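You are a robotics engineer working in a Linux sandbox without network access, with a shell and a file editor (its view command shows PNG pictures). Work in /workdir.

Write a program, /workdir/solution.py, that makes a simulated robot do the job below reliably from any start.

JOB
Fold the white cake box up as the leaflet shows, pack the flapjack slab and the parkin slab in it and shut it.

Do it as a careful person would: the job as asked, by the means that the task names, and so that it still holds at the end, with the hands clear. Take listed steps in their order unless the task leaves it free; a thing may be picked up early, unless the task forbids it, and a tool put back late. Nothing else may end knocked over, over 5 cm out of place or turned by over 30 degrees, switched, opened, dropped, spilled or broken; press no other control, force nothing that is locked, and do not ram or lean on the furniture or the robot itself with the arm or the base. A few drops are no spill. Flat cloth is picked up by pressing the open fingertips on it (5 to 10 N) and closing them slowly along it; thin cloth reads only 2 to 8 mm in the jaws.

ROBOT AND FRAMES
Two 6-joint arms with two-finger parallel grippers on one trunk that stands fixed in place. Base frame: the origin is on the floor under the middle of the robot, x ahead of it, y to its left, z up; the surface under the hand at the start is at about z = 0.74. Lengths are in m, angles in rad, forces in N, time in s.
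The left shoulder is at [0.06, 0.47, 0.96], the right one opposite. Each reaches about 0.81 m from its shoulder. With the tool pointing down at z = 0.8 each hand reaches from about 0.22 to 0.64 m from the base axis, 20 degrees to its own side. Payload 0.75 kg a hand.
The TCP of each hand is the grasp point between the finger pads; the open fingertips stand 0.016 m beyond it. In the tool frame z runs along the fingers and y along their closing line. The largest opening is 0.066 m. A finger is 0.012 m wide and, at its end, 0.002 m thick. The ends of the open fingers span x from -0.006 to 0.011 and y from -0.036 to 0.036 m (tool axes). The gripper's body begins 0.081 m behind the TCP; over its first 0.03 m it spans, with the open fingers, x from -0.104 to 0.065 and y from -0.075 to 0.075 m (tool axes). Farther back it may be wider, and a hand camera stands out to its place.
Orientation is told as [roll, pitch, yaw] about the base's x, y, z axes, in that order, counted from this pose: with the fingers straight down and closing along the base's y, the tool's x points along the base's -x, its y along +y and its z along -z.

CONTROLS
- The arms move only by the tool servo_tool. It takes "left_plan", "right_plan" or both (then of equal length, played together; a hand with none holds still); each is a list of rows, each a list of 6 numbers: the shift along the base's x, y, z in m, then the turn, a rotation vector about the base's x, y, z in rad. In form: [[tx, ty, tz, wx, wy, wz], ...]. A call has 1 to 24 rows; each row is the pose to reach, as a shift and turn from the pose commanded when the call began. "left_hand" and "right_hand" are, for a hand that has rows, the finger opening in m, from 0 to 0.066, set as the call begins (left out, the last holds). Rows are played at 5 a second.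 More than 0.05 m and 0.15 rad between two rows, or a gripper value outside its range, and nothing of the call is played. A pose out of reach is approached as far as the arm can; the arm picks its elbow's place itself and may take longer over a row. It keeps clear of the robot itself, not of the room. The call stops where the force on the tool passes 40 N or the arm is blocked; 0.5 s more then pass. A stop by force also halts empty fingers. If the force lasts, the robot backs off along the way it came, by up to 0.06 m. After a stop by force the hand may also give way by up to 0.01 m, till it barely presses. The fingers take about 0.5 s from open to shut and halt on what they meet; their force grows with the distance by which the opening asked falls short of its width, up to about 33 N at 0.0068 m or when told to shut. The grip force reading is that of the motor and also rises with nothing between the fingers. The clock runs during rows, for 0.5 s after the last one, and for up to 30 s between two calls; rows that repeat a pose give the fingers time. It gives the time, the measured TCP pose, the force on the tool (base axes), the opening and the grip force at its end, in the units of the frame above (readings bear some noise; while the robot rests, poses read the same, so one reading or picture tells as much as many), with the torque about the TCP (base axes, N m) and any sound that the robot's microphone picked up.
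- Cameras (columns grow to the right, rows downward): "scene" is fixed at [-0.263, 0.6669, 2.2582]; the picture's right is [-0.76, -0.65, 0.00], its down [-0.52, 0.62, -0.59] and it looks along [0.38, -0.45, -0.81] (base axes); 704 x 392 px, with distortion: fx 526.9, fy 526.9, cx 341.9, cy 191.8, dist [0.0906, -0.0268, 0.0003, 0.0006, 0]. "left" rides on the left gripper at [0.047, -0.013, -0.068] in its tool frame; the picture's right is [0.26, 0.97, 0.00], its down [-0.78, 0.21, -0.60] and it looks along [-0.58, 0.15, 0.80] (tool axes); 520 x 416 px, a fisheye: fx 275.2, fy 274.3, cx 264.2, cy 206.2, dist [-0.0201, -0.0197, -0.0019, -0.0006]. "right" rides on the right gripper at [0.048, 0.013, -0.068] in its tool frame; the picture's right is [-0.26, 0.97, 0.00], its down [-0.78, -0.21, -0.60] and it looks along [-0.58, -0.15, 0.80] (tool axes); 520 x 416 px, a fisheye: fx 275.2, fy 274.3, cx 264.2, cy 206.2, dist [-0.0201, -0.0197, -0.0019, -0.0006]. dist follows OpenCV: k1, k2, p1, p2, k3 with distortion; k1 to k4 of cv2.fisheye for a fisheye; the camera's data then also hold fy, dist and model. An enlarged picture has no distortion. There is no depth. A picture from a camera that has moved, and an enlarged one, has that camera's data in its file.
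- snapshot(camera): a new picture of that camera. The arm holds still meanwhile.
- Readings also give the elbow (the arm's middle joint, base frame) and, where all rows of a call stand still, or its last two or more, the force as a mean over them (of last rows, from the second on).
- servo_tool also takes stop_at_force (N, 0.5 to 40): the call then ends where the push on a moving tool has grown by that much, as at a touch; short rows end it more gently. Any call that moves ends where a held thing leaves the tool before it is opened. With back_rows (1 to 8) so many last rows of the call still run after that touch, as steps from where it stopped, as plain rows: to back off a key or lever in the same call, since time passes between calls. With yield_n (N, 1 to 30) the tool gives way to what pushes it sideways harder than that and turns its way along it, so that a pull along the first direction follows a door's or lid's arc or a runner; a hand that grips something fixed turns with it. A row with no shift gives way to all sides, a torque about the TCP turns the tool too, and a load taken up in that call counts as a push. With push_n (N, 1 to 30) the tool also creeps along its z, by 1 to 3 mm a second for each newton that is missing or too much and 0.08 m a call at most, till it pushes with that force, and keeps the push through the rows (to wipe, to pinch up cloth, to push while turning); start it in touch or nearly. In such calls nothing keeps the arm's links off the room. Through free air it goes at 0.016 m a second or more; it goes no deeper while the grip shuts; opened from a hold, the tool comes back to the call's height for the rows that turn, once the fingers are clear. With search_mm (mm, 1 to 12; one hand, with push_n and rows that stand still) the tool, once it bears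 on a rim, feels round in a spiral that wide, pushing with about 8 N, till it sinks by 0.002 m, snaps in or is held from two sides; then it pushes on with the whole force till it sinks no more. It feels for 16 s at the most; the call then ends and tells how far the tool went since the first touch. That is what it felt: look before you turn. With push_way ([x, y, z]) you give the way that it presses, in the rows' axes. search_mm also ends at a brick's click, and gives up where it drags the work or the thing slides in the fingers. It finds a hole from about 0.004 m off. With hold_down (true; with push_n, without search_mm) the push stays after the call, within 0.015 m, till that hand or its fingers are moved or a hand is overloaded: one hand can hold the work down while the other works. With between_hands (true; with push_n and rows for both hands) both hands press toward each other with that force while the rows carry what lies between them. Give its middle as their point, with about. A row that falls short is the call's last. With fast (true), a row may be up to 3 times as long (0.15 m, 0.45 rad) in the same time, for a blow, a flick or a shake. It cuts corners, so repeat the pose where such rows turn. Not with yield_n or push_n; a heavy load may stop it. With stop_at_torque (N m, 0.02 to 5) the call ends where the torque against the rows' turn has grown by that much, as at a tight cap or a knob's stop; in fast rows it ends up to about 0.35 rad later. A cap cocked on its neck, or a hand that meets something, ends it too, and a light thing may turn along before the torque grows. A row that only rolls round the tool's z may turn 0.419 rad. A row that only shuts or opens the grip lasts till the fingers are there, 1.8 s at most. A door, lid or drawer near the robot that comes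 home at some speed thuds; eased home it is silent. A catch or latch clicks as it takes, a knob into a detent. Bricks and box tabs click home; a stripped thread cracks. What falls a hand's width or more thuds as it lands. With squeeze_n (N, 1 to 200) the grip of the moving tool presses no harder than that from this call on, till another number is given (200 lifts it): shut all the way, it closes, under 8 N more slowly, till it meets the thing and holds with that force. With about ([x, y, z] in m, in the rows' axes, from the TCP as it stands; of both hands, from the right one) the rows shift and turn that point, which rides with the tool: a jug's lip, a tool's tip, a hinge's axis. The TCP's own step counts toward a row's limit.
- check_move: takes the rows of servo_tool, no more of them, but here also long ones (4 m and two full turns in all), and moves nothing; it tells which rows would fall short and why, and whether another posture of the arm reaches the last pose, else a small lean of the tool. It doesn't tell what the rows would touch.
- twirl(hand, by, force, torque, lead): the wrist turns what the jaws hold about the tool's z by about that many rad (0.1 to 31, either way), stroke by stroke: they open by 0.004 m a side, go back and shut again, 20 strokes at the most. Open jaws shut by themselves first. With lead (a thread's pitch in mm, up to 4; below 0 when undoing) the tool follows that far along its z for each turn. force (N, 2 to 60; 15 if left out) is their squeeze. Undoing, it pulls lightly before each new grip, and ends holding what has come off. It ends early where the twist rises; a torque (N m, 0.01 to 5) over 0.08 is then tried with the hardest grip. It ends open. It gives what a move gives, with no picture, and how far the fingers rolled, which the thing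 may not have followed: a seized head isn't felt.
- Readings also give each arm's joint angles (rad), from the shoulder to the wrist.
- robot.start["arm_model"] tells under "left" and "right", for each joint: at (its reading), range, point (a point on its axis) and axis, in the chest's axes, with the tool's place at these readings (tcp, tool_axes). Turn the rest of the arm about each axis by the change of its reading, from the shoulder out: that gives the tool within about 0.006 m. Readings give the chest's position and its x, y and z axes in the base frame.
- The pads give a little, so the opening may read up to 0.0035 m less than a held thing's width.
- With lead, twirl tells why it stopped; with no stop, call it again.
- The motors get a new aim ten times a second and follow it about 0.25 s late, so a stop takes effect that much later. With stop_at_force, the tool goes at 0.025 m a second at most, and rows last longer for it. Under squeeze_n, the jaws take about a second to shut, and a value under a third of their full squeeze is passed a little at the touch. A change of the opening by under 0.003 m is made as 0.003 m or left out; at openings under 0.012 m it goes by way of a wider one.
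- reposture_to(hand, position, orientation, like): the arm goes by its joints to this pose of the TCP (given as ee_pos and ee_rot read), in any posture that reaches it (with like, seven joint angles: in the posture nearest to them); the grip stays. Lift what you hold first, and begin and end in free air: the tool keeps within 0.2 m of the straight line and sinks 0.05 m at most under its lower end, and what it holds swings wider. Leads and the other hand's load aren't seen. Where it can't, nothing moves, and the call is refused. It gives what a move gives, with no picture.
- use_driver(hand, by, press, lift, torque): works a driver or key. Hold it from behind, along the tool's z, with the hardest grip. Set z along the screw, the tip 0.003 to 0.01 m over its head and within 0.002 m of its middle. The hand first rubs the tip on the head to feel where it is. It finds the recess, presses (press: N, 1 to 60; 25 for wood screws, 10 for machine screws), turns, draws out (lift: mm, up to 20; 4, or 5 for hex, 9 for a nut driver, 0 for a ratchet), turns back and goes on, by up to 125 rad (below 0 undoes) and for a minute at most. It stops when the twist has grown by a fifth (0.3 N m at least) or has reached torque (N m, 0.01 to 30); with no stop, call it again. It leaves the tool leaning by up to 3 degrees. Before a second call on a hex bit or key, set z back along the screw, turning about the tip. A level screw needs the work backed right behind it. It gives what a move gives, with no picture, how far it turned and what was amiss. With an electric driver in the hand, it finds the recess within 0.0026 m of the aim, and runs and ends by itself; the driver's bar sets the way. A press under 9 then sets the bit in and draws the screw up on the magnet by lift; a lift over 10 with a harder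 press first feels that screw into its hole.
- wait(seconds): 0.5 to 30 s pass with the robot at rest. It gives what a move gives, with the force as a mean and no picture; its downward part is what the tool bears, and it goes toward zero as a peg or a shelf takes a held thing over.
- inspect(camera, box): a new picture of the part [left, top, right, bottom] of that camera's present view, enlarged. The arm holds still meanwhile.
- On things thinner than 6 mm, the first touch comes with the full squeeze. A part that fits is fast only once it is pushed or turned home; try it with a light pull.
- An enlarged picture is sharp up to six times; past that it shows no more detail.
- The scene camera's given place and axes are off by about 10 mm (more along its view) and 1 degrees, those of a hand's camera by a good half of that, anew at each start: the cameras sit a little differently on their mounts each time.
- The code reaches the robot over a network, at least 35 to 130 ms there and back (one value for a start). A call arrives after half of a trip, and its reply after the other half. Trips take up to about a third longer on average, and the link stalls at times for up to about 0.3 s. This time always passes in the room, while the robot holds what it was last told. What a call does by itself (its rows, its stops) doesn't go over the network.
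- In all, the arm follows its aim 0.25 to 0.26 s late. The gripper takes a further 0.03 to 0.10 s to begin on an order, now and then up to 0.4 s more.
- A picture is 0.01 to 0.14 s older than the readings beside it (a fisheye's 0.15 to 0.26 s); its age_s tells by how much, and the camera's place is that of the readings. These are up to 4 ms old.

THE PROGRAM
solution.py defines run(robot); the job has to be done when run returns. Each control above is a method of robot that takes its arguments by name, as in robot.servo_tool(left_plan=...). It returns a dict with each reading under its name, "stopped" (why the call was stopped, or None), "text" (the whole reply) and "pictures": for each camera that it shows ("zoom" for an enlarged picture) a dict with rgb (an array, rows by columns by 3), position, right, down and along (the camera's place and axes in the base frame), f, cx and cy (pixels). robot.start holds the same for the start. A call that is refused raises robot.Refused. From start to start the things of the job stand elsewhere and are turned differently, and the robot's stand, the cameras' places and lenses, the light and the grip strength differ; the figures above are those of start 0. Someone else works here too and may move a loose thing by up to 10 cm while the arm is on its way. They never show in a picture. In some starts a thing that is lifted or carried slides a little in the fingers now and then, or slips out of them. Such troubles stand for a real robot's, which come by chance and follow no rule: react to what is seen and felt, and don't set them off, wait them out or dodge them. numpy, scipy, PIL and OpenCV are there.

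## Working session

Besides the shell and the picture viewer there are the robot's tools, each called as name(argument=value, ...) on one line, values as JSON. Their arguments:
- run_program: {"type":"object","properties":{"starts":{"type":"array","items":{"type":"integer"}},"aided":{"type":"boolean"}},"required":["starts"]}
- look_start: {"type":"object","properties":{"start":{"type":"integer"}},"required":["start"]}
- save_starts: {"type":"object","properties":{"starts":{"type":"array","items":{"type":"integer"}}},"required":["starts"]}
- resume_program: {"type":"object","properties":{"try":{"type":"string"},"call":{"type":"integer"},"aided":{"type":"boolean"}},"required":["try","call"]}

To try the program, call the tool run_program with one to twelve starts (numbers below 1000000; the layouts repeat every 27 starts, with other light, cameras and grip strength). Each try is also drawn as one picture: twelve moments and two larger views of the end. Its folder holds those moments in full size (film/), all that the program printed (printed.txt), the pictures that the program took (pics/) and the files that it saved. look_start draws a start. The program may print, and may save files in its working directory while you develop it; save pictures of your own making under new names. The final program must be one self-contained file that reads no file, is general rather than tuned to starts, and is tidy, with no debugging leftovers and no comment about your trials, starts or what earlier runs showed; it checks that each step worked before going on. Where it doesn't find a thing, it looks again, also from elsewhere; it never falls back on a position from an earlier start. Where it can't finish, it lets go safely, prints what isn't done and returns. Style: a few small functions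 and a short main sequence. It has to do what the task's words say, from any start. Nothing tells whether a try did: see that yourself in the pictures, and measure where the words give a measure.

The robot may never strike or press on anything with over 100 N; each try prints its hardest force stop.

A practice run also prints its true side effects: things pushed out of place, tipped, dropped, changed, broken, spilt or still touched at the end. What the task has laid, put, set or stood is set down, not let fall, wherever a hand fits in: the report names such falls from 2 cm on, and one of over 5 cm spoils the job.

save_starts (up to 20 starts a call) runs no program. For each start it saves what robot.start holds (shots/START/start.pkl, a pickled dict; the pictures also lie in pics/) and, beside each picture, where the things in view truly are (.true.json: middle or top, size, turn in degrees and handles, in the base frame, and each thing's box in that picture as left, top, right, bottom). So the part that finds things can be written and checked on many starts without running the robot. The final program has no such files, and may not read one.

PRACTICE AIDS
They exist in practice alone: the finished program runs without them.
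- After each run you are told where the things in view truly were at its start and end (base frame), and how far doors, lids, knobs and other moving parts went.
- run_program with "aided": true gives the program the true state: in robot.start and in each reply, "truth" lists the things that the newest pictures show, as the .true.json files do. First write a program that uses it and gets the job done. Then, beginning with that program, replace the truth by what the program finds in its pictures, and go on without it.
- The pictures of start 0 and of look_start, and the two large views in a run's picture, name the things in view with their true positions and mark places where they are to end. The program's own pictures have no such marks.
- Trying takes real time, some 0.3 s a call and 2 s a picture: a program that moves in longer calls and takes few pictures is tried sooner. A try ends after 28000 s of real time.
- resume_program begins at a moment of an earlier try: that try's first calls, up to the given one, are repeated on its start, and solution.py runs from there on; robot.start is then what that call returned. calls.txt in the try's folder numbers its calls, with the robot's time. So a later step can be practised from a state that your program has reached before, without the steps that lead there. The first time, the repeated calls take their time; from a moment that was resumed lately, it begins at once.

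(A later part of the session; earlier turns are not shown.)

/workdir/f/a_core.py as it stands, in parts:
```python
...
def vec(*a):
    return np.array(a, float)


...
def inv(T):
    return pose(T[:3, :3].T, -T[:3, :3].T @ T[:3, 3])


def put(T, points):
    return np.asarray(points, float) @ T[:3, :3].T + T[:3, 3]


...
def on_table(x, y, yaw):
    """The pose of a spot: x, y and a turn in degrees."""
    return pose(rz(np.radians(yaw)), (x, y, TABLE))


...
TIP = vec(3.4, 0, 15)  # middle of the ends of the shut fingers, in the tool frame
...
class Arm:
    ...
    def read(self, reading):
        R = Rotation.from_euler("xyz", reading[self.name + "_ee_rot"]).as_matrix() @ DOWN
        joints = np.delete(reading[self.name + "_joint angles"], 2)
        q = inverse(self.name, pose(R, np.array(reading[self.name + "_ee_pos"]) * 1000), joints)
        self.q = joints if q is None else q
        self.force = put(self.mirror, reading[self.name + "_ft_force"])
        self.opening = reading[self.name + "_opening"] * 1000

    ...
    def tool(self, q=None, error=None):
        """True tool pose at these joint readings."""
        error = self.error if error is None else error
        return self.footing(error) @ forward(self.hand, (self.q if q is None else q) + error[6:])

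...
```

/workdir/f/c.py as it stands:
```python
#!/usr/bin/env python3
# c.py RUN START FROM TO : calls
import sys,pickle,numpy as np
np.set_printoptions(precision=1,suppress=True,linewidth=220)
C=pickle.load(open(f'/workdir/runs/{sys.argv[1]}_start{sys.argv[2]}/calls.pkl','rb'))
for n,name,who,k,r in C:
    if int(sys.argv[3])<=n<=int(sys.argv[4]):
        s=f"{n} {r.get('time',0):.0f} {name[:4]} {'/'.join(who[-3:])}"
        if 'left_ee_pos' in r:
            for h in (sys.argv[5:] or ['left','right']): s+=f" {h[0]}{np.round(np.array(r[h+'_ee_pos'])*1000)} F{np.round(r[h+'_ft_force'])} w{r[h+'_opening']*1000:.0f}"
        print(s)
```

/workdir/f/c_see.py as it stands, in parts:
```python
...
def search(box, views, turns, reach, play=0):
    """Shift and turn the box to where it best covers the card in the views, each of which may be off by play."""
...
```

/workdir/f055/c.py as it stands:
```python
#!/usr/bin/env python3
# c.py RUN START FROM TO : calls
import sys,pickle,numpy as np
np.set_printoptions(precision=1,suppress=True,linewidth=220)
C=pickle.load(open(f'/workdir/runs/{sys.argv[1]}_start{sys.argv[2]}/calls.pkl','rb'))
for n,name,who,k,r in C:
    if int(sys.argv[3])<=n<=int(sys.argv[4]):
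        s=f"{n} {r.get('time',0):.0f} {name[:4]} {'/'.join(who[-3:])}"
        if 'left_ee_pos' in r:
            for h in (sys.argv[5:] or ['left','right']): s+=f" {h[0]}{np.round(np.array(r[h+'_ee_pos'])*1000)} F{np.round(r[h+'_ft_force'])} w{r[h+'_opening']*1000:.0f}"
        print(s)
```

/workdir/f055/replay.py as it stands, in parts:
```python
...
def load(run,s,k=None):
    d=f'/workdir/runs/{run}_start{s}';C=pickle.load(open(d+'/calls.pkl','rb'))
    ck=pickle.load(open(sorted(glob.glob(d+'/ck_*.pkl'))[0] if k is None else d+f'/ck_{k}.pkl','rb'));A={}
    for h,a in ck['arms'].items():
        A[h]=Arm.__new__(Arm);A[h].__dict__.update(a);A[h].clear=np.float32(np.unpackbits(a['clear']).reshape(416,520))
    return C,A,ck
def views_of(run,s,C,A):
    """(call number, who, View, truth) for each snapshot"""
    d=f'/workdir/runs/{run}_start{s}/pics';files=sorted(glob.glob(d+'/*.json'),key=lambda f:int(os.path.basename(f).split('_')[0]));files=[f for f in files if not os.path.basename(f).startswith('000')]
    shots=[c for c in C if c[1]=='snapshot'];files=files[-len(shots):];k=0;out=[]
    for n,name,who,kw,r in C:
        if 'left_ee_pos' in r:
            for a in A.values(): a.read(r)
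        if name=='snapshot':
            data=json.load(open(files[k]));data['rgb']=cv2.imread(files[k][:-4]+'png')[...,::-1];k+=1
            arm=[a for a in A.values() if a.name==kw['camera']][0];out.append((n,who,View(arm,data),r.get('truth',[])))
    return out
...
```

```bash
cd /workdir/f; for s in 35 2 11 7 0 23; do echo "--- $s"; grep shut_lid /workdir/runs/057_start$s/detail.txt | head -14 | cut -c1-220; done
```

```text
--- 35
704 shut_lid 1336 r[ -7. -69.  49.] F[-3. -2.  7.] w0 [381. -13.   0.]
713 shut_lid 1338 l[-0. -1. 95.] F[ 1. -2.  3.] w0 [381. -13.  -0.] back=90 lid=60 FW=93 NBE=90 NW=98
715 shut_lid 1339 r[  -7. -115.  114.] F[-1.  1. -4.] w0 [381. -13.  -0.] FBE=90
717 shut_lid 1340 l[-1. -7. 78.] F[-4.  5.  2.] w0 [381. -13.  -0.] lid=72
719 shut_lid 1341 r[ -7. -83. 102.] F[-2. -1. -0.] w0 [381. -13.  -0.]
722 shut_lid 1342 r[ -4. -67.  73.] F[ 1. -1.  2.] w0 [381.  -8.   0.] back=86 lid=78 flap=83
724 shut_lid 1344 l[  0. -15.  78.] F[-7.  9.  7.] w0 r[ -1. -71.  65.] F[ 0. -4.  4.] w0 [381.  -8.   0.]
726 shut_lid 1344 l[  0. -18.  78.] F[-8. 13. 16.] w0 r[  0. -74.  58.] F[ 1. -5.  3.] w0 [382.  -8.  -0.] back=91 lid=73 flap=90
728 shut_lid 1345 l[  0. -18.  78.] F[-10.  16.  20.] w0 [384. -10.  -0.]
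730 shut_lid 1346 r[-10. -98.  78.] F[ 3.  3. -4.] w0 [386. -12.   0.]
732 shut_lid 1347 l[  0. -17.  78.] F[-10.  16.  32.] w0 [387. -14.   0.]
735 shut_lid 1349 l[ -1. -16.  54.] F[1. 0. 4.] w0 [386. -12.   0.] lid=89 flap=3
737 shut_lid 1349 l[ -5. -14. 110.] F[-1.  0. -4.] w0 [386. -12.   0.] back=86 lid=78 flap=29
752 shut_lid 1336 r[ -8. -71.  49.] F[-2. -1.  8.] w0 [387. -12.  -0.] FBE=86 back=49 NBE=86 lid=49
--- 2
603 shut_lid 1336 r[ -6. -68.  51.] F[-2. -1.  9.] w0 [344. -14.   0.]
611 shut_lid 1338 l[ 1. -2. 96.] F[ 1. -1.  4.] w0 [344. -14.   0.] back=90 lid=59 FW=97 NBE=90 NW=95
613 shut_lid 1339 r[  -7. -115.  115.] F[ 1.  1. -4.] w0 [344. -14.   0.] FBE=90
615 shut_lid 1340 l[ 2. -6. 80.] F[-3.  5.  2.] w0 [344. -14.   0.] lid=70
617 shut_lid 1341 r[ -8. -82. 104.] F[-2. -2.  1.] w0 [344. -14.   0.]
621 shut_lid 1342 r[  5. -65.  75.] F[-3. -4.  3.] w0 [345. -12.   1.] back=86 lid=76 flap=88
623 shut_lid 1344 l[  2. -11.  77.] F[-3.  5.  7.] w0 r[ -3. -67.  66.] F[ 1. -3.  3.] w0 [345. -12.   1.]
625 shut_lid 1344 l[  2. -15.  77.] F[-7. 12. 14.] w0 r[  8. -71.  57.] F[-4. -7.  3.] w0 [345. -12.   0.] back=91 lid=73 flap=94
627 shut_lid 1345 l[  2. -15.  77.] F[-8. 15. 20.] w0 [347. -14.   1.] flap=96
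629 shut_lid 1346 r[  1. -95.  81.] F[ 4.  2. -4.] w0 [349. -16.   1.] flap=94
631 shut_lid 1347 l[  2. -14.  77.] F[-9. 17. 31.] w0 [350. -19.   0.]
634 shut_lid 1349 l[  2. -14.  77.] F[-3.  6. 18.] w0 [352. -23.   1.]
636 shut_lid 1349 l[ -4.  -5. 111.] F[ 0. -0. -4.] w0 [352. -23.   1.] back=83 lid=62 flap=68
650 shut_lid 1336 r[ -5. -69.  51.] F[-2.  0. 11.] w0 [352. -23.   1.] FBE=86 back=50 NBE=86 lid=43
--- 11
586 shut_lid 1336 r[ -5. -67.  51.] F[-2. -2.  8.] w0 [347. -18.  -1.]
594 shut_lid 1338 l[ 3. -1. 95.] F[ 0. -1.  3.] w0 [347. -18.  -1.] back=90 lid=59 FW=94 NBE=90 NW=98
596 shut_lid 1339 r[  -5. -114.  114.] F[ 2.  1. -4.] w0 [347. -18.  -1.] FBE=90
598 shut_lid 1340 l[ 3. -5. 80.] F[-3.  3.  3.] w0 [347. -18.  -1.] lid=70
600 shut_lid 1341 r[ -6. -80. 103.] F[-1. -0. -1.] w0 [347. -18.  -1.]
604 shut_lid 1342 r[ -2. -65.  73.] F[-2. -4.  3.] w0 [348. -17.  -0.] back=86 lid=76 flap=86
606 shut_lid 1344 l[  4. -10.  77.] F[-3.  5.  6.] w0 r[ -2. -67.  64.] F[-3. -3.  4.] w0 [348. -16.  -0.]
608 shut_lid 1344 l[  4. -13.  77.] F[-6. 12. 13.] w0 r[  1. -70.  58.] F[-2. -5.  4.] w0 [348. -16.  -1.] back=91 lid=73 flap=93
610 shut_lid 1345 l[  4. -13.  77.] F[-7. 14. 20.] w0 [350. -18.  -1.] flap=95
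612 shut_lid 1346 r[ -8. -96.  78.] F[ 3.  2. -4.] w0 [351. -19.  -1.]
614 shut_lid 1347 l[  4. -13.  76.] F[-9. 15. 31.] w0 [352. -22.  -1.]
617 shut_lid 1349 l[  4. -13.  76.] F[-7.  9. 18.] w0 [354. -26.  -1.] top=92 inner=87 flap=92
619 shut_lid 1349 l[ -2.  -4. 110.] F[ 0.  0. -3.] w0 [354. -26.  -1.] back=83 lid=62 flap=67
632 shut_lid 1336 r[ -7. -74.  51.] F[-3. -3. 11.] w0 [354. -25.  -1.] FBE=86 back=50 NBE=86 lid=43
--- 7
702 shut_lid 1336 r[ -5. -70.  51.] F[-1. -2.  9.] w0 [347. -11.  -0.]
710 shut_lid 1338 l[ 3. -3. 96.] F[ 1. -1.  3.] w0 [347. -10.  -0.] back=90 lid=60 FW=91 NW=96
712 shut_lid 1339 r[  -6. -116.  115.] F[-0.  1. -4.] w0 [347. -10.  -0.] FBE=90 NBE=90
714 shut_lid 1340 l[ 3. -7. 80.] F[-2.  5.  3.] w0 [347. -10.  -0.] lid=71
716 shut_lid 1341 r[ -5. -84. 104.] F[0. 0. 1.] w0 [347. -10.  -0.]
718 shut_lid 1342 r[ -5. -67.  74.] F[-3. -4.  3.] w0 [347.  -4.  -0.] back=86 lid=78 flap=87
720 shut_lid 1344 l[  3. -16.  78.] F[-4.  7.  7.] w0 r[ -3. -70.  65.] F[-3. -5.  4.] w0 [347.  -4.  -0.] flap=89
722 shut_lid 1344 l[  3. -19.  79.] F[-6. 12. 14.] w0 r[ -2. -72.  57.] F[-3. -6.  4.] w0 [348.  -4.  -0.] back=91 lid=73 flap=95
724 shut_lid 1345 l[  3. -19.  77.] F[-7. 12. 19.] w0 [350.  -6.  -1.] flap=97
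726 shut_lid 1346 r[  -7. -100.   78.] F[ 3.  2. -4.] w0 [350.  -6.  -1.] back=87 lid=86 flap=91
728 shut_lid 1347 l[  1. -16.  47.] F[-2.  2. 13.] w0 [350.  -6.  -1.] lid=94 flap=86
731 shut_lid 1349 l[  1. -18.  49.] F[-0.  2.  0.] w0 [350.  -6.  -1.]
733 shut_lid 1349 l[  1. -19. 112.] F[ 1.  0. -4.] w0 [350.  -6.  -1.]
--- 0
625 shut_lid 1336 r[ -5. -69.  50.] F[-2. -0.  8.] w0 [347. -12.  -1.]
634 shut_lid 1338 l[ 1. -2. 94.] F[ 1. -2.  3.] w0 [347. -12.  -0.] back=90 lid=61 FW=93 NBE=90
636 shut_lid 1339 r[  -4. -116.  115.] F[ 2.  1. -4.] w0 [347. -12.  -0.] FBE=90
638 shut_lid 1340 l[ 1. -6. 78.] F[-3.  4.  3.] w0 [347. -12.  -0.] lid=72
640 shut_lid 1341 r[ -5. -83. 104.] F[-0. -1. -2.] w0 [347. -12.  -0.]
643 shut_lid 1342 r[ -1. -69.  73.] F[ 2. -3.  2.] w0 [347.  -6.  -1.] back=86 lid=78 flap=82
645 shut_lid 1344 l[  2. -15.  78.] F[-6.  9. 10.] w0 r[ 10. -73.  63.] F[-5. -8.  5.] w0 [347.  -6.  -1.] lid=76 flap=85
647 shut_lid 1344 l[  2. -17.  78.] F[-9. 15. 19.] w0 r[  4. -75.  56.] F[ 1. -5.  4.] w0 [348.  -6.  -1.] back=91 lid=73 flap=90
649 shut_lid 1345 l[  2. -18.  78.] F[-12.  18.  22.] w0 [350.  -8.  -1.]
651 shut_lid 1346 r[-10. -97.  78.] F[ 3.  2. -5.] w0 [352. -10.  -1.]
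653 shut_lid 1347 l[  2. -18.  77.] F[-9. 14. 34.] w0 [354. -14.  -1.] flap=87
656 shut_lid 1349 l[  0. -13.  53.] F[-1.  1.  4.] w0 [354. -14.  -1.] lid=89 flap=1
658 shut_lid 1349 l[ -4. -11. 109.] F[ 1. -0. -3.] w0 [354. -14.  -2.] back=87 lid=79 flap=26
680 shut_lid 1336 r[ -3. -75.  51.] F[-3. -2.  9.] w0 [354. -14.  -1.] FBE=86 back=49 lid=50 NBE=86
--- 23
601 shut_lid 1336 r[ -4. -70.  50.] F[-3. -1.  8.] w0 [348. -15.  -1.]
609 shut_lid 1338 l[ 2. -2. 94.] F[-0. -1.  3.] w0 [347. -15.  -1.] FBE=90 back=90 lid=61 FW=95 NBE=90
611 shut_lid 1339 r[  -4. -116.  115.] F[-0.  1. -4.] w0 [347. -15.  -1.]
613 shut_lid 1340 l[ 3. -6. 77.] F[-3.  4.  3.] w0 [347. -15.  -1.] lid=72
630 shut_lid 1336 r[ -5. -71.  50.] F[-0.  1.  9.] w0 [348. -15.  -1.] FBE=86 back=49 lid=39 NBE=86
636 shut_lid 1338 l[ 3. -4. 92.] F[ 1. -0.  2.] w0 [348. -15.  -1.] back=84 lid=70 FW=92 NBE=89 NW=92
638 shut_lid 1339 r[  -4. -120.  114.] F[ 2.  1. -4.] w0 [347. -15.  -1.] FBE=89
640 shut_lid 1340 l[  4. -10.  80.] F[-3.  4.  3.] w0 [347. -15.  -1.] back=89 lid=73
642 shut_lid 1341 r[ -4. -87. 101.] F[-1. -0. -1.] w0 [348. -15.  -1.]
645 shut_lid 1342 r[ -3. -67.  74.] F[-3. -5.  2.] w0 [348. -13.  -1.] back=86 lid=77 flap=84
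647 shut_lid 1344 l[  5. -14.  78.] F[-5.  8.  9.] w0 r[ -0. -70.  65.] F[-3. -8.  4.] w0 [348. -13.  -1.]
649 shut_lid 1344 l[  5. -17.  78.] F[-8. 15. 18.] w0 r[  0. -72.  56.] F[-3. -9.  5.] w0 [349. -14.  -1.] back=91 lid=73 flap=92 NFE=90
651 shut_lid 1345 l[  5. -17.  78.] F[-8. 16. 22.] w0 [351. -15.  -1.]
653 shut_lid 1346 r[ -7. -97.  81.] F[ 3.  3. -3.] w0 [352. -17.  -1.]
```

```bash
cd /workdir/f; for s in 47 12 52 45 14 5; do echo "--- $s"; awk '/== /{on=($3>=5)} on||/GAVE UP|DONE/' /workdir/runs/057_start$s/log.txt | cut -c1-250; done
```

```text
--- 47
256 == 5 folding the front wall t=500 min=31
264  glance err [ 0.1 -0.6 -0.2] goal err [1.7 2.5 0.2]
282   NOTE ['fold_front_wall', 'pinch_front_wall'] ['stopped in row 4 (right hand): the held thing left the tool; the commanded pose is now the measured one']
306   NOTE ['fold_front_wall', 'seat_tabs'] ['heard: click, click']
317  look [408.  11.   0.] 0.89 err [-1.2  0.4 -0.2] FS=93/89 FFE=90/90 front=89/89 top=88/89 inner=88/90 NS=91/89 NFE=90/90
317 == 6 folding the back ears t=582 min=37
331  glance err [-0.3 -0.7 -0.1] goal err [-1.7 -1.6 -0.2]
353  look [374. -90.   1.] 0.75 err [-0.4  0.7 -0.1] FBE=83 NBE=84/82
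353 == 7 folding the back wall t=660 min=43
378  look [374. -88.   1.] 0.71 err [-1.2  3.3 -0.1] base=41/41 NBE=84/85
378 == 8 folding the far wing t=718 min=47
409  look [377. -88.   2.] 0.69 err [-1.1  2.  -0.1] FW=96/92
409 == 9 folding the near wing t=778 min=52
423  look [ 459. -176.    3.] 0.94 err [-1.2  0.5 -0.2] FBE=83/85
446   REFUSED servo_tool row 1 steps farther than a row can; nothing moved
446 GAVE UP Refused('row 1 steps farther than a row can; nothing moved') =[f.name for f in st]
    ~~~~~^^^^^^^^^^^^^^^^^^^
  File "solution.py", line 295, in play
    reply = self.call("servo_tool", **arguments)
  File "solution.py", line 277, in call
    reply = getattr(self.robot, control)(**arguments)
  File "solution.py", line 1447, in f
    try: r=getattr(s.robot,name)(**k)
           ~~~~~~~~~~~~~~~~~~~~~^^^^^
           ~~~~~~~~~~~~^^
Refused: row 1 steps farther than a row can; nothing moved

--- 12
250 == 5 folding the front wall t=509 min=32
258  glance err [ 0.3  0.2 -0.2] goal err [0.8 2.7 0.2]
287   NOTE ['fold_front_wall', 'pinch_front_wall'] ['heard: click, click']
311  look [377.   7.  -0.] 0.96 err [ 0.   1.3 -0.2] FS=92/90 FFE=90/90 front=88/89 top=88/90 inner=88/89 NS=92/89 NFE=90/90
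311 == 6 folding the back ears t=596 min=40
320  glance err [1.  0.8 0.1] goal err [-0.5 -3.4 -0. ]
340  look [351. -89.   1.] 0.97 err [-0.4  0.4 -0.2] FBE=83 NBE=84/81
340 == 7 folding the back wall t=666 min=46
366  look [352. -89.   1.] 0.92 err [-0.4  0.7 -0.2] base=39/39 top=88/81 inner=88/98 NBE=84/84
366 == 8 folding the far wing t=728 min=51
397  look [354. -87.   2.] 0.88 err [-0.3  0.9 -0.2] FW=99/95
397 == 9 folding the near wing t=792 min=55
414  look [ 432. -177.    3.] 0.92 err [-0.7  1.1 -0.2] FBE=83/84
436   REFUSED servo_tool row 1 steps farther than a row can; nothing moved
436 GAVE UP Refused('row 1 steps farther than a row can; nothing moved') =[f.name for f in st]
    ~~~~~^^^^^^^^^^^^^^^^^^^
  File "solution.py", line 295, in play
    reply = self.call("servo_tool", **arguments)
  File "solution.py", line 277, in call
    reply = getattr(self.robot, control)(**arguments)
  File "solution.py", line 1447, in f
    try: r=getattr(s.robot,name)(**k)
           ~~~~~~~~~~~~~~~~~~~~~^^^^^
           ~~~~~~~~~~~~^^
Refused: row 1 steps farther than a row can; nothing moved

--- 52
242 == 5 folding the front wall t=476 min=29
250  glance err [-0.5 -1.5  0.1] goal err [0.2 3.2 0.1]
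289   NOTE ['fold_front_wall', 'seat_tabs'] ['heard: click, click']
300  look [378.   7.   0.] 0.89 err [-0.8 -0.1 -0. ] FS=92/90 FFE=90/90 front=89/89 top=89/89 inner=88/90 NS=93/89 NFE=90/90
300 == 6 folding the back ears t=556 min=36
311  glance err [ 0.6 -1.3  0.1] goal err [ 2.3 -2.7 -0.2]
334  look [349. -90.   1.] 0.89 err [-0.7 -1.  -0. ] FBE=84 NBE=85/81
334 == 7 folding the back wall t=632 min=41
361  look [349. -89.   1.] 0.85 err [-0.5 -0.8  0.1] base=39/40 top=89/82 inner=88/96 NBE=85/85
361 == 8 folding the far wing t=692 min=46
393  look [351. -88.   2.] 0.83 err [-1.  -0.4 -0.1] FBE=84/85 FW=99/95
393 == 9 folding the near wing t=755 min=50
396  FAILED Failed('the box has been moved') ['bring', 'carry_box', 'take_front', 'come', 'confirm']
404  look [352. -88.   2.] 0.83 err [ 0.1 -0.7  0. ] NW=0/1
440  FAILED Failed('the box cannot be made out') ['bring', 'look']
464 GAVE UP Failed('the box cannot be made out') 
--- 45
259 == 5 folding the front wall t=509 min=33
267  glance err [ 0.5 -1.6 -0.1] goal err [ 2.2  4.5 -0. ]
296   NOTE ['fold_front_wall', 'pinch_front_wall'] ['heard: click, click']
320  look [377.   6.   0.] 0.96 err [0.1 1.  0.1] FS=94/89 FFE=90/90 front=90/89 top=104/90 inner=91/89 NS=91/90 NFE=90/90
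320 == 6 folding the back ears t=592 min=40
329  glance err [-0.2  1.2 -0.3] goal err [-0.1 -1.6  0.4]
353  look [351. -88.   1.] 0.89 err [-0.4  1.2 -0.2] FBE=83 NBE=84/79
353 == 7 folding the back wall t=666 min=46
380  look [352. -88.   1.] 0.63 err [ 0.5  1.8 -0. ] base=36/38 FS=90/85 FFE=90/84 front=90/54 top=104/49 inner=91/56 NS=82/80 NFE=90/86
380 == 8 folding the far wing t=726 min=50
412  look [355. -89.   2.] 0.66 err [0.9 0.9 0. ] FW=100/95
412 == 9 folding the near wing t=790 min=55
415  FAILED Failed('the box has been moved') ['bring', 'carry_box', 'take_front', 'come', 'confirm']
421  look [355. -88.   2.] 0.61 err [1.5 1.1 0.1] NW=5/1
431  FAILED Failed('the fingers have missed the wall of the box') ['bring', 'carry_box', 'take_front', 'pinch']
437  look [354. -89.   2.] 0.74 err [ 0.   1.1 -0.1] base=0/-0 back=38/38 NW=9/1
451  look [ 439. -108.    2.] 0.73 err [-1.4  3.6 -0.3] FFE=90/80 front=90/18 top=104/42 inner=91/48 NFE=90/77
461  FAILED Failed('the fingers have missed the wall of the box') ['bring', 'carry_box', 'take_front', 'pinch']
467  look [ 439. -110.    3.] 0.74 err [-1.6  2.6 -0.2] NW=5/1
474  FAILED Failed('the fingers have missed the wall of the box') ['bring', 'carry_box', 'take_front', 'pinch']
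480  look [ 438. -110.    3.] 0.73 err [-3.6  3.4 -0.1] NW=4/1
480 GAVE UP Failed('the fingers have missed the wall of the box') 
--- 14
248 == 5 folding the front wall t=485 min=29
256  glance err [-0.3 -0.8  0.1] goal err [ 2.1 -0.1 -0.2]
310   NOTE ['fold_front_wall', 'seat_tabs'] ['heard: click, click']
321  look [375.  11.  -0.] 0.94 err [ 0.   1.5 -0.4] FS=92/89 FFE=90/90 front=88/89 top=88/89 inner=88/90 NS=92/89
321 == 6 folding the back ears t=577 min=37
332  glance err [ 1.8  1.1 -0.1] goal err [-0.8  0.1 -0.1]
357  look [352. -93.   1.] 0.96 err [ 0.2  0.1 -0.3] FBE=83/83 NFE=90/90 NBE=84/79
357 == 7 folding the back wall t=655 min=43
384  look [353. -93.   1.] 0.73 err [-0.2  1.2  0. ] base=36/37 FS=89/85 FFE=90/84 front=88/54 top=88/49 inner=88/58 NS=85/80 NFE=90/84
384 == 8 folding the far wing t=715 min=47
415  look [360. -91.   3.] 0.68 err [2.1 0.8 0.1] FW=99/93
415 == 9 folding the near wing t=777 min=52
418  FAILED Failed('the box has been moved') ['bring', 'carry_box', 'take_front', 'come', 'confirm']
424  look [359. -91.   2.] 0.66 err [ 1.6  0.8 -0.1] NW=0/1
433  FAILED Failed('the fingers have missed the wall of the box') ['bring', 'carry_box', 'take_front', 'pinch']
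439  look [358. -96.   2.] 0.73 err [ 0.1 -3.8 -0.1] base=0/-0 back=37/37 NW=5/1
442  FAILED Failed('the box has been moved') ['bring', 'carry_box', 'take_front', 'come', 'confirm']
448  look [358. -97.   2.] 0.73 err [-0.1 -4.1 -0.1] NW=5/1
463  look [ 434. -110.    3.] 0.67 err [-1.3  3.2 -0.2] front=88/24 top=88/42 inner=88/50 NFE=90/77
470  FAILED Failed('the fingers have missed the wall of the box') ['bring', 'carry_box', 'take_front', 'pinch']
476  look [ 434. -114.    4.] 0.64 err [-1.5  3.3 -0.1] top=88/46 inner=88/58 NW=4/1
476 GAVE UP Failed('the fingers have missed the wall of the box') 
--- 5
244 == 5 folding the front wall t=483 min=30
255  glance err [-0.1 -0.1  0.1] goal err [-0.3  2.4  0.4]
274   NOTE ['fold_front_wall', 'pinch_front_wall'] ['stopped in row 4 (right hand): the held thing left the tool; the commanded pose is now the measured one']
285   NOTE ['fold_front_wall', 'pinch_front_wall'] ['heard: click, click']
308  look [380.   9.  -0.] 0.90 err [-0.6 -0.  -0.1] FS=92/89 FFE=90/90 front=89/89 top=88/88 inner=88/92 NS=91/89 NFE=90/90
308 == 6 folding the back ears t=571 min=37
318  glance err [-1.  -0.4 -0.2] goal err [ 1.3 -1.7 -0. ]
340  look [349. -92.   1.] 0.79 err [-0.6 -0.7  0.1] FBE=84/84 NBE=84
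340 == 7 folding the back wall t=644 min=42
354   NOTE ['fold_back_wall'] ['stopped in row 13 (left hand): the force on the tool passed its limit at 40 N (the readings are from after the stop); the commanded pose is now the measured one']
354  FAILED Failed('stopped in row 13 (left hand): the force on the tool passed its limit at 40 N (the readings are from after the stop); the commanded pose is no ['fold_back_wall', 'move', 'move_both', 'play_', 'play']
364  look [351. -95.   1.] 0.80 err [-1.3 -1.4 -0. ] base=-1/-0 NBE=84/74
390  look [352. -93.   1.] 0.80 err [-0.6  0.8  0.1] base=-1/-0
401   NOTE ['fold_back_wall'] ['stopped in row 23 (right hand): the force on the tool passed its limit at 44 N (the readings are from after the stop); the commanded pose is now the measured on']
401  FAILED Failed('stopped in row 23 (right hand): the force on the tool passed its limit at 44 N (the readings are from after the stop); the commanded pose is n ['fold_back_wall', 'move', 'move_both', 'play_', 'play']
411  look [359. -93.   1.] 0.66 err [-0.5 -0.6 -0.6] base=-0/0 top=88/74 inner=88/105 back=0/3 lid=0/6
424   NOTE ['fold_back_wall'] ['stopped in row 23 (right hand): the force on the tool passed its limit at 40 N (the readings are from after the stop); the commanded pose is now the measured on']
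424  FAILED Failed('stopped in row 23 (right hand): the force on the tool passed its limit at 40 N (the readings are from after the stop); the commanded pose is n ['fold_back_wall', 'move', 'move_both', 'play_', 'play']
434  look [370. -94.   2.] 0.67 err [-0.4 -1.4 -0.5] base=-1/0
434 GAVE UP Failed('stopped in row 23 (right hand): the force on the tool passed its limit at 40 N (the readings are from after the stop); the commanded pose is now the measured one') 
```

```bash
cd /workdir/f; ls /workdir/runs/057_start45 /workdir/runs/057_start45/film; ./c.py 057 45 354 380; echo; ./c.py 057 5 341 360; echo;  ./c.py 057 11 335 360 | grep fold_back_wall
```

```text
/workdir/runs/057_start45:
calls.pkl
calls.txt
ck_0.pkl
ck_1.pkl
ck_2.pkl
ck_3.pkl
ck_4.pkl
ck_5.pkl
ck_6.pkl
ck_7.pkl
ck_8.pkl
ck_9.pkl
detail.txt
film
film.png
log.txt
pics
printed.txt
solution.py

/workdir/runs/057_start45/film:
00_0s.png
01_44s.png
02_74s.png
03_122s.png
04_175s.png
05_219s.png
06_302s.png
07_379s.png
08_523s.png
09_723s.png
10_805s.png
11_908s.png
354 672 repo hover/posture/rejoint l[ 362.   31. 1037.] F[-4.  4. -0.] w66 r[ 348. -338. 1047.] F[ 2.  2. -0.] w66
355 674 serv come/hover/swing l[356.  35. 840.] F[-2.  2. -1.] w66 r[ 348. -338. 1047.] F[ 1.  0. -0.] w66
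356 0 snap come/confirm/picture
357 676 serv press/come/reach l[357.  34. 771.] F[-2.  2.  0.] w0 r[ 348. -338. 1047.] F[ 2.  1. -0.] w66
358 678 serv fold_back_wall/press l[359.  34. 762.] F[-1.  2. 22.] w0 r[ 348. -338. 1047.] F[1. 0. 1.] w66
359 680 repo hover/posture/rejoint l[359.  34. 762.] F[-0.  3. 23.] w0 r[ 379. -197.  990.] F[ 1. -0.  2.] w66
360 682 serv come/hover/swing l[359.  34. 762.] F[-0.  2. 24.] w0 r[ 364. -202.  851.] F[ 2. -0.  0.] w0
361 684 serv fold_back_wall/come/reach l[359.  34. 762.] F[-1.  2. 23.] w0 r[ 363. -205.  789.] F[-0. -1. -1.] w0
362 686 serv fold_back_wall/come/reach l[359.  34. 762.] F[-2.  1. 24.] w0 r[ 359. -192.  779.] F[-2. -1.  0.] w0
363 687 serv come/reach/settle l[359.  34. 762.] F[-0.  1. 22.] w0 r[ 361. -193.  777.] F[-1. -0. -0.] w0
364 689 serv come/reach/settle l[359.  34. 762.] F[-1.  2. 23.] w0 r[ 363. -192.  779.] F[-0.  0.  0.] w0
365 690 serv come/reach/settle l[359.  34. 762.] F[-1.  1. 23.] w0 r[ 363. -193.  778.] F[-0.  1.  0.] w0
366 692 serv fold_back_wall l[359.  34. 762.] F[-2.  2. 23.] w0 r[ 364. -186.  780.] F[ -6. -13.   4.] w0
367 697 serv fold_back_wall l[360.  34. 761.] F[-2.  3. 24.] w0 r[369. -83. 906.] F[-2. -8. 12.] w0
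368 700 serv fold_back_wall l[359.  34. 762.] F[-1.  2. 24.] w0 r[368.   3. 914.] F[ 1. -2. 12.] w0
369 706 wait _run_code/<module>/fold_back_wall l[359.  34. 762.] F[-2.  4. 23.] w0 r[368.   3. 914.] F[ 1. -0. 12.] w0
370 710 serv fold_back_wall l[359.  34. 762.] F[-2.  2. 23.] w0 r[ 363. -125.  890.] F[ 5.  2. -1.] w0
371 712 serv fold_back_wall/leave l[359.  34. 762.] F[-1.  2. 24.] w0 r[ 363. -126.  890.] F[ 6.  3. -1.] w0
372 713 serv fold_back_wall/leave l[359.  34. 762.] F[-1.  3. 24.] w0 r[ 360. -138.  934.] F[-0. -0. -4.] w0
373 715 serv fold_back_wall/park/swing l[359.  34. 762.] F[-1.  3. 23.] w0 r[ 360. -139.  999.] F[ 1. -0. -2.] w66
374 716 repo park/posture/rejoint l[359.  34. 762.] F[-1.  3. 24.] w0 r[ 346. -337. 1042.] F[-0.  0. -3.] w66
375 718 serv fold_back_wall/leave l[359.  34. 762.] F[-3.  4.  4.] w0 r[ 346. -337. 1043.] F[ 0.  1. -2.] w66
376 720 serv fold_back_wall/leave l[357.  50. 847.] F[-1.  0. -4.] w0 r[ 346. -337. 1043.] F[ 1.  1. -2.] w66
377 723 serv look/park/swing l[ 365.   44. 1031.] F[ 2. -1.  1.] w66 r[ 346. -337. 1044.] F[ 1.  1. -2.] w66
378 726 repo park/posture/rejoint l[ 345.  336. 1047.] F[ 5. -2.  1.] w66 r[ 347. -338. 1044.] F[ 2.  0. -1.] w66
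379 0 snap <module>/look/picture
380 0 snap <module>/look/picture

341 650 repo hover/posture/rejoint l[ 346.   34. 1033.] F[-4.  4. -1.] w66 r[ 330. -336. 1039.] F[3. 2. 1.] w66
342 652 serv come/hover/swing l[340.  38. 841.] F[-1.  2. -1.] w66 r[ 330. -336. 1039.] F[3. 2. 1.] w66
343 0 snap come/confirm/picture
344 654 serv press/come/reach l[341.  35. 773.] F[-1.  2. -1.] w0 r[ 330. -336. 1039.] F[3. 1. 1.] w66
345 656 serv fold_back_wall/press l[342.  33. 765.] F[-5.  6. 25.] w0 r[ 330. -336. 1039.] F[ 3.  1. -0.] w66
346 658 repo hover/posture/rejoint l[342.  33. 765.] F[-4.  6. 25.] w0 r[ 360. -196.  984.] F[1. 0. 1.] w66
347 660 serv come/hover/swing l[342.  33. 765.] F[-4.  7. 26.] w0 r[ 345. -201.  853.] F[ 0. -1.  0.] w0
348 662 serv fold_back_wall/come/reach l[342.  33. 765.] F[-5.  6. 26.] w0 r[ 343. -202.  791.] F[-1. -1. -1.] w0
349 664 serv fold_back_wall/come/reach l[342.  33. 765.] F[-5.  8. 26.] w0 r[ 341. -191.  780.] F[-3. -1.  0.] w0
350 665 serv come/reach/settle l[342.  33. 765.] F[-4.  7. 26.] w0 r[ 343. -189.  781.] F[-0. -1. -1.] w0
351 667 serv come/reach/settle l[342.  33. 765.] F[-4.  7. 25.] w0 r[ 343. -189.  782.] F[ 1.  1. -2.] w0
352 668 serv come/reach/settle l[342.  33. 765.] F[-5.  8. 25.] w0 r[ 342. -190.  781.] F[ 3.  1. -2.] w0
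353 670 serv fold_back_wall l[342.  33. 765.] F[-5.  8. 25.] w0 r[ 340. -178.  785.] F[-5. -8.  4.] w0
354 673 serv fold_back_wall l[339.  32. 766.] F[-1.  1.  1.] w0 r[ 344. -154.  850.] F[1. 1. 2.] w0
355 674 serv let_go/leave l[339.  30. 768.] F[ 0. -0. -4.] w12 r[ 344. -154.  849.] F[1. 1. 2.] w0
356 676 serv let_go/leave l[345.  52. 807.] F[ 4. -3. -3.] w12 r[ 344. -154.  849.] F[1. 2. 1.] w0
357 678 serv let_go/park/swing l[ 360.   41. 1042.] F[-2.  2. -1.] w66 r[ 344. -155.  848.] F[1. 1. 1.] w0
358 682 repo park/posture/rejoint l[ 329.  341. 1045.] F[ 4. -1.  0.] w66 r[ 343. -155.  848.] F[1. 0. 1.] w0
359 683 serv let_go/leave l[ 329.  342. 1045.] F[ 4.  0. -0.] w66 r[ 343. -155.  848.] F[ 1.  1. -2.] w12
360 685 serv let_go/leave l[ 329.  342. 1045.] F[ 3. -1. -0.] w66 r[ 345. -183.  878.] F[ 5.  3. -2.] w12

353 680 serv fold_back_wall/press l[351.  28. 760.] F[ 0.  2. 25.] w0 r[ 337. -342. 1039.] F[ 3.  1. -1.] w66
356 686 serv fold_back_wall/come/reach l[351.  28. 760.] F[ 0.  2. 25.] w0 r[ 355. -207.  789.] F[ 1.  0. -1.] w0
357 687 serv fold_back_wall/come/reach l[351.  28. 760.] F[ 0.  2. 25.] w0 r[ 352. -195.  779.] F[-1. -1. -0.] w0
359 690 serv fold_back_wall l[351.  29. 760.] F[ 1.  3. 25.] w0 r[ 356. -184.  782.] F[ -4. -11.   4.] w0
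360 696 serv fold_back_wall l[351.  29. 760.] F[ 0.  1. 24.] w0 r[354. -87. 899.] F[-3. -8.  9.] w0
```

```bash
cd /workdir/f; ./c.py 057 47 424 446; echo; ./c.py 057 12 424 436
```

```text
424 810 repo hover/posture/rejoint l[ 338.  339. 1042.] F[ 2. -1. -0.] w66 r[ 478.   -9. 1069.] F[-6. -6. -3.] w66
425 812 serv come/hover/swing l[ 338.  339. 1042.] F[1. 0. 0.] w66 r[476.  -8. 839.] F[-5. -3. -0.] w66
426 0 snap come/confirm/picture
427 814 serv press/come/reach l[ 338.  339. 1042.] F[ 1. -0. -0.] w66 r[480.  -6. 772.] F[0. 0. 1.] w0
428 816 serv come/reach/settle l[ 338.  339. 1042.] F[ 1. -1.  0.] w66 r[477.  -7. 769.] F[-3. -2.  1.] w0
429 818 serv fold_edge/press l[ 338.  339. 1042.] F[ 1.  0. -1.] w66 r[480.  -5. 761.] F[-6. -8. 30.] w0
430 820 repo hover/posture/rejoint l[ 342.   42. 1028.] F[-2.  6. -2.] w66 r[480.  -5. 761.] F[-5. -7. 28.] w0
431 822 serv come/hover/swing l[336.  50. 826.] F[-1.  1. -1.] w44 r[480.  -5. 761.] F[-6. -7. 28.] w0
432 824 serv fold_edge/come/reach l[336.  51. 768.] F[ 0. -0.  0.] w44 r[480.  -5. 761.] F[-5. -6. 28.] w0
433 826 serv come/reach/settle l[337.  48. 769.] F[-3.  6.  1.] w44 r[480.  -5. 761.] F[-6. -7. 29.] w0
434 827 serv fold_edge/catch/lift l[337.  48. 760.] F[-2.  3. 14.] w44 r[480.  -5. 761.] F[-1. -3. 28.] w0
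435 828 serv catch/lift l[338.  48. 760.] F[-14.  14.  16.] w44 r[480.  -5. 761.] F[-4. -6. 28.] w0
436 830 serv catch/lift l[348.  47. 761.] F[-16.   7.   6.] w46 r[480.  -5. 761.] F[ 1. -6. 25.] w0
437 832 serv catch/lift l[349.  53. 763.] F[-8. -1. -0.] w45 r[480.  -5. 761.] F[ 1. -6. 26.] w0
438 833 serv catch/lift l[351.  47. 764.] F[-16.   9.   1.] w45 r[480.  -5. 761.] F[ 2. -4. 27.] w0
439 835 serv catch/lift l[350.  48. 765.] F[-10.   4.   0.] w46 r[480.  -5. 761.] F[ 2. -5. 26.] w0
440 836 serv catch/lift l[348.  49. 772.] F[-7.  0. -5.] w46 r[480.  -5. 761.] F[ 4. -2. 27.] w0
441 838 serv catch/lift l[350.  48. 780.] F[-7.  6. -5.] w45 r[480.  -5. 761.] F[ 3. -2. 27.] w0
442 842 serv fold_edge/lift l[383.  33. 766.] F[-11.   4.   5.] w45 r[480.  -5. 761.] F[ 2. -1. 28.] w0
443 844 serv fold_edge/lift l[401.  46. 767.] F[-10.  -1.  -8.] w46 r[489.  -8. 762.] F[ 3.  1. 20.] w0
444 845 serv fold_edge/lift l[412.  53. 770.] F[ -7.  -3. -12.] w46 r[495. -12. 762.] F[ 5.  0. 22.] w0
445 851 wait _run_code/<module>/fold_edge l[413.  53. 771.] F[ -9.  -2. -12.] w46 r[495. -12. 763.] F[ 6. -0. 22.] w0

424 843 serv fold_edge/catch/lift l[307.  38. 761.] F[-6. 10. 12.] w44 r[457.  -9. 762.] F[-4. -4. 26.] w0
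425 845 serv catch/lift l[312.  36. 761.] F[-7.  7.  7.] w44 r[457.  -9. 762.] F[-2. -6. 29.] w0
426 846 serv catch/lift l[320.  37. 762.] F[-14.   5.   5.] w46 r[457.  -9. 762.] F[ 4. -2. 27.] w0
427 848 serv catch/lift l[314.  41. 766.] F[-4. -7. -6.] w45 r[457.  -9. 762.] F[ 4. -3. 27.] w0
428 850 serv catch/lift l[318.  40. 766.] F[-12.   4.   1.] w45 r[457.  -9. 762.] F[ 5. -0. 27.] w0
429 852 serv catch/lift l[313.  36. 768.] F[-8.  1. -3.] w46 r[457.  -9. 762.] F[ 4. -1. 27.] w0
430 853 serv catch/lift l[306.  34. 776.] F[-8. -2. -5.] w46 r[457.  -9. 762.] F[ 5.  1. 26.] w0
431 855 serv catch/lift l[311.  32. 786.] F[-6.  4. -4.] w45 r[457.  -9. 762.] F[ 2. -2. 26.] w0
432 859 serv fold_edge/lift l[344.  17. 772.] F[-10.   4.   6.] w45 r[457.  -9. 762.] F[-4. -6. 26.] w0
433 861 serv fold_edge/lift l[362.  30. 772.] F[-12.   2.  -8.] w46 r[466. -11. 762.] F[ 7.  5. 20.] w0
434 862 serv fold_edge/lift l[376.  37. 774.] F[-10.  -1. -10.] w46 r[474. -17. 763.] F[ 7.  2. 21.] w0
435 868 wait _run_code/<module>/fold_edge l[377.  37. 775.] F[-10.   0.  -9.] w46 r[474. -17. 763.] F[ 7.  0. 24.] w0
```

```bash
cd /workdir/f; cat > /tmp/a.py <<'E'
exec(open('/workdir/f/replay.py').read())
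import re
def tipof(arm):
    return vec(3.4,22*S,15)
for s in (47,12,11,2,0,23,35,7):
    L=open(f'/workdir/runs/057_start{s}/log.txt').read().split('\n')
    i=[k for k,l in enumerate(L) if '== 9' in l][0]
    looks=[l for l in L[i:i+8] if ' look ' in l or '== 10' in l]
    print('---',s,[l[:110] for l in looks[:3]])
    l=looks[0];n=int(l.split()[0]);spot=[float(x) for x in re.search(r'\[(.*?)\]',l)[1].split()]
    C,A,ck=load('057',s,9);P=inv(on_table(*spot))
    if s not in(47,12,11,2): sel=lambda who:'fold_edge/lift' in '/'.join(who[-2:])
    else: sel=lambda who:'lift' in who[-1:]
    for m,name,who,kw,r in C:
        if n<m<n+30 and 'left_ee_pos' in r and sel(who):
            for h in A: A[h].read(r)
            a=A['left'];tips=[put(P@a.tool(),vec(3.4,sg*a.opening/2,15)) for sg in (-1,1)];t=min(tips,key=lambda p:p[0])
            print(m,t,'F',(P[:3,:3]@a.force).round(),'| r',put(P@A['right'].tool(),TIP),(P[:3,:3]@A['right'].force).round())
E
python3 /tmp/a.py
```

```text
--- 47 ['423  look [ 459. -176.    3.] 0.94 err [-1.2  0.5 -0.2] FBE=83/85']
434 [-126.   226.4    0.2] F [-2.  3. 14.] | r [ 32.1 172.5   5.3] [-1. -3. 28.]
435 [-125.5  226.3    0.3] F [-14.  15.  16.] | r [ 32.3 172.4   5.3] [-4. -6. 28.]
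436 [-115.8  225.     0.5] F [-16.   7.   6.] | r [ 32.  172.4   5.6] [ 1. -6. 25.]
437 [-115.5  224.6    2.5] F [-8. -1. -0.] | r [ 32.  172.4   5.6] [ 1. -6. 26.]
438 [-115.   224.6    2.3] F [-15.   9.   1.] | r [ 32.  172.4   5.6] [ 1. -4. 27.]
439 [-114.8  224.     2.4] F [-10.   5.   0.] | r [ 32.2 172.2   5.5] [ 1. -5. 26.]
440 [-114.   223.9    7.1] F [-7.  1. -5.] | r [ 32.2 172.2   5.5] [ 4. -2. 27.]
441 [-111.3  223.3   15.9] F [-7.  6. -5.] | r [ 32.3 172.3   5.4] [ 2. -2. 27.]
442 [-78.6 207.    2.1] F [-10.   4.   5.] | r [ 32.5 172.5   5.3] [ 2. -2. 28.]
443 [-60.6 219.    2.5] F [-11.  -1.  -8.] | r [ 41.6 169.    5.7] [ 3.  1. 20.]
444 [-49.4 225.    5.2] F [ -8.  -3. -12.] | r [ 47.1 164.6   6.5] [ 5.  0. 22.]
--- 12 ['414  look [ 432. -177.    3.] 0.92 err [-0.7  1.1 -0.2] FBE=83/84']
424 [-129.1  228.3    0.8] F [-5. 10. 12.] | r [ 31.2 171.    6.2] [-4. -4. 26.]
425 [-124.3  227.1    0.5] F [-7.  8.  7.] | r [ 31.2 171.1   6.2] [-2. -6. 29.]
426 [-116.6  227.8    0.8] F [-14.   5.   5.] | r [ 31.2 170.9   6.2] [ 4. -2. 27.]
427 [-115.7  227.4    2.8] F [-5. -6. -6.] | r [ 31.2 170.9   6.2] [ 4. -3. 27.]
428 [-115.   227.9    3.9] F [-12.   5.   1.] | r [ 31.2 170.9   6.2] [ 5. -0. 27.]
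429 [-114.   227.3    2.6] F [-8.  1. -3.] | r [ 31.3 170.8   6.2] [ 4. -2. 27.]
430 [-113.1  226.6    9.4] F [-8. -1. -5.] | r [ 31.3 170.8   6.2] [ 5.  1. 26.]
431 [-108.   225.    20.1] F [-6.  4. -4.] | r [ 31.1 170.9   6.2] [ 2. -2. 26.]
432 [-79.  208.6   4.3] F [-10.   4.   6.] | r [ 31.3 171.    6.2] [-5. -5. 26.]
433 [-61.5 221.    4.1] F [-12.   2.  -8.] | r [ 40.3 168.5   6.2] [ 7.  4. 20.]
434 [-46.5 227.1   5.9] F [-10.  -0. -10.] | r [ 47.8 161.8   6.9] [ 7.  1. 21.]
--- 11 ['419  look [ 437. -182.    3.] 0.90 err [-0.4  0.4 -0.1] FBE=84/85', '450  look [ 437. -182.    3.] 0.90 err [-1.9 -0.2 -0.3] NW=97/98', '450 == 10 folding the flap t=875 min=58']
428 [-126.2  230.3    0.2] F [-2.  4. 10.] | r [ 30.6 171.5   5.3] [-1. -3. 28.]
429 [-119.7  229.3    0.4] F [-6.  6.  7.] | r [ 30.4 171.5   5.4] [-5. -4. 27.]
430 [-116.2  229.8    0.3] F [-14.   1.   3.] | r [ 30.5 171.4   5.3] [ 6. -0. 26.]
431 [-115.7  229.5    2.2] F [-6. -4. -6.] | r [ 30.5 171.4   5.3] [ 5. -0. 27.]
432 [-114.8  229.2    4.7] F [-14.   9.   2.] | r [ 30.5 171.4   5.3] [ 6.  0. 27.]
433 [-114.8  226.7    2.8] F [-8.  1. -5.] | r [ 30.5 171.3   5.3] [ 6.  0. 28.]
434 [-111.7  225.7   13.2] F [-6. -2. -5.] | r [ 30.5 171.3   5.4] [-1. -3. 25.]
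435 [-105.3  225.3   24.2] F [-4.  1. -6.] | r [ 30.4 171.4   5.4] [ 1. -1. 28.]
436 [-57.6 213.9  14.8] F [-3.  2.  7.] | r [ 30.5 171.5   5.3] [-5. -4. 29.]
437 [-56.5 214.1  12.5] F [-6.  1.  5.] | r [ 30.5 171.5   5.3] [-4. -5. 29.]
438 [-45.7 221.3  13. ] F [-3. -1.  2.] | r [ 30.6 171.6   5.3] [-5. -5. 29.]
440 [-102.5  225.5   33.1] F [ 3. -6. -3.] | r [ 30.7 171.7   5.2] [-2. -4. 31.]
--- 2 ['421  look [ 434. -180.    3.] 0.89 err [-0.1  0.2  0.1] FBE=84/85', '453  look [ 432. -182.    3.] 0.85 err [-2.3 -1.2 -0.3] NW=100/96', '453 == 10 folding the flap t=856 min=61']
431 [-129.8  227.3   -0.2] F [-1.  3. 11.] | r [ 28.9 172.9   4.8] [-2. -1. 28.]
432 [-123.8  226.5   -0.1] F [-5.  6.  6.] | r [ 28.7 172.9   4.9] [-5. -3. 26.]
433 [-120.2  226.7    0. ] F [-12.   3.   3.] | r [ 28.7 173.    4.7] [11.  5. 26.]
434 [-119.8  226.5    3. ] F [-6. -6. -6.] | r [ 28.7 173.1   4.9] [10.  5. 27.]
435 [-119.   226.6    4.5] F [-13.   8.   2.] | r [ 28.7 173.    4.9] [ 9.  5. 26.]
436 [-118.9  225.9    2.5] F [-9.  2. -5.] | r [ 28.8 172.9   4.8] [11.  5. 27.]
437 [-117.6  225.6    9.4] F [-6. -2. -6.] | r [ 28.8 172.8   4.9] [ 6.  3. 26.]
438 [-111.8  223.2   21.2] F [-7.  3. -4.] | r [ 28.7 172.7   4.9] [-1. -0. 26.]
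439 [-56.9 214.4  13.8] F [-2.  3.  6.] | r [ 28.9 172.9   4.9] [-1. -1. 28.]
440 [-56.6 214.6  13.2] F [-4.  1.  5.] | r [ 28.9 172.9   4.9] [-2. -0. 27.]
441 [-56.  215.   12.7] F [-1. -6.  1.] | r [ 28.9 172.9   4.9] [-1.  1. 27.]
443 [-106.3  222.6   33.7] F [ 3. -5. -3.] | r [ 28.9 172.9   4.9] [-2. -3. 29.]
--- 0 ['439  look [ 435. -174.    3.] 0.85 err [-0.2  1.6 -0.1] FBE=84/85 NFE=90/90', '473  look [ 435. -177.    3.] 0.83 err [-1.5 -0.7 -0.1] NW=100/95', '473 == 10 folding the flap t=911 min=63']
459 [-54.6 214.2  14.5] F [-4.  4.  6.] | r [ 33.1 171.1   5.4] [-5. -5. 29.]
460 [-54.1 214.3  13.4] F [-5.  1.  6.] | r [ 33.1 171.1   5.4] [-5. -4. 30.]
461 [-51.3 216.9  13.3] F [-5.  1.  4.] | r [ 33.1 171.1   5.4] [-5. -4. 29.]
463 [-99.9 224.7  34. ] F [ 3. -5. -3.] | r [ 33.1 171.2   5.4] [-4. -2. 30.]
--- 23 ['417  look [ 438. -181.    3.] 0.77 err [ 0.7 -0.9  0.1]', '448  look [ 439. -180.    3.] 0.77 err [ 0.6 -1.6  0.3] NW=95/94', '448 == 10 folding the flap t=872 min=59']
434 [-54.8 214.4  12.9] F [-4.  3.  6.] | r [ 31.6 173.    4.1] [-3. -4. 29.]
435 [-54.7 216.1  14. ] F [-2. -6. -1.] | r [ 31.6 173.    4.1] [-1. -4. 28.]
436 [-52.6 217.5  13.9] F [-5. -0.  3.] | r [ 31.6 173.    4.2] [-2. -4. 28.]
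438 [-102.4  225.5   32.6] F [ 2. -3. -4.] | r [ 31.5 173.2   4.2] [-5. -6. 27.]
--- 35 ['450  look [ 455. -180.    3.] 0.95 err [-0.7  0.4 -0.1] FBE=83/85', '484  look [ 432. -180.   -9.] 0.93 err [-1.8 -0.  -0.2] NW=37/35', '498  look [ 456. -179.    3.] 0.94 err [-1.2  0.1 -0.2]']
470 [-78.9 208.5   4. ] F [-12.   5.   3.] | r [ 31.4 172.5   4.3] [-4. -5. 26.]
471 [-54.  226.1   4.5] F [-9.  3. -8.] | r [ 43.2 165.8   4.7] [ 4.  2. 20.]
472 [-53.3 225.4   5. ] F [-12.   6.  -9.] | r [ 43.7 165.5   4.9] [ 2. -0. 22.]
474 [-101.1  222.7   33.2] F [ 4. -6. -3.] | r [ 45.4 163.6   4.6] [ 4.  1. 23.]
--- 7 ['485  look [ 434. -180.    3.] 0.79 err [-0.1 -0.8 -0.2]', '518  look [ 434. -182.    3.] 0.74 err [-1.3 -1.6 -0.2] NW=101/96', '518 == 10 folding the flap t=1009 min=68']
504 [-52.  216.   13.2] F [-4.  2.  6.] | r [ 30.7 170.    6.4] [-1. -2. 27.]
505 [-52.1 216.   13.1] F [-3.  1.  4.] | r [ 30.8 170.    6.4] [-1. -2. 27.]
506 [-51.8 216.2  12.7] F [-1. -5.  2.] | r [ 30.8 170.1   6.4] [-0. -2. 27.]
508 [-98.6 221.6  35.3] F [ 3. -6. -3.] | r [ 30.8 170.1   6.4] [-5. -4. 28.]
```

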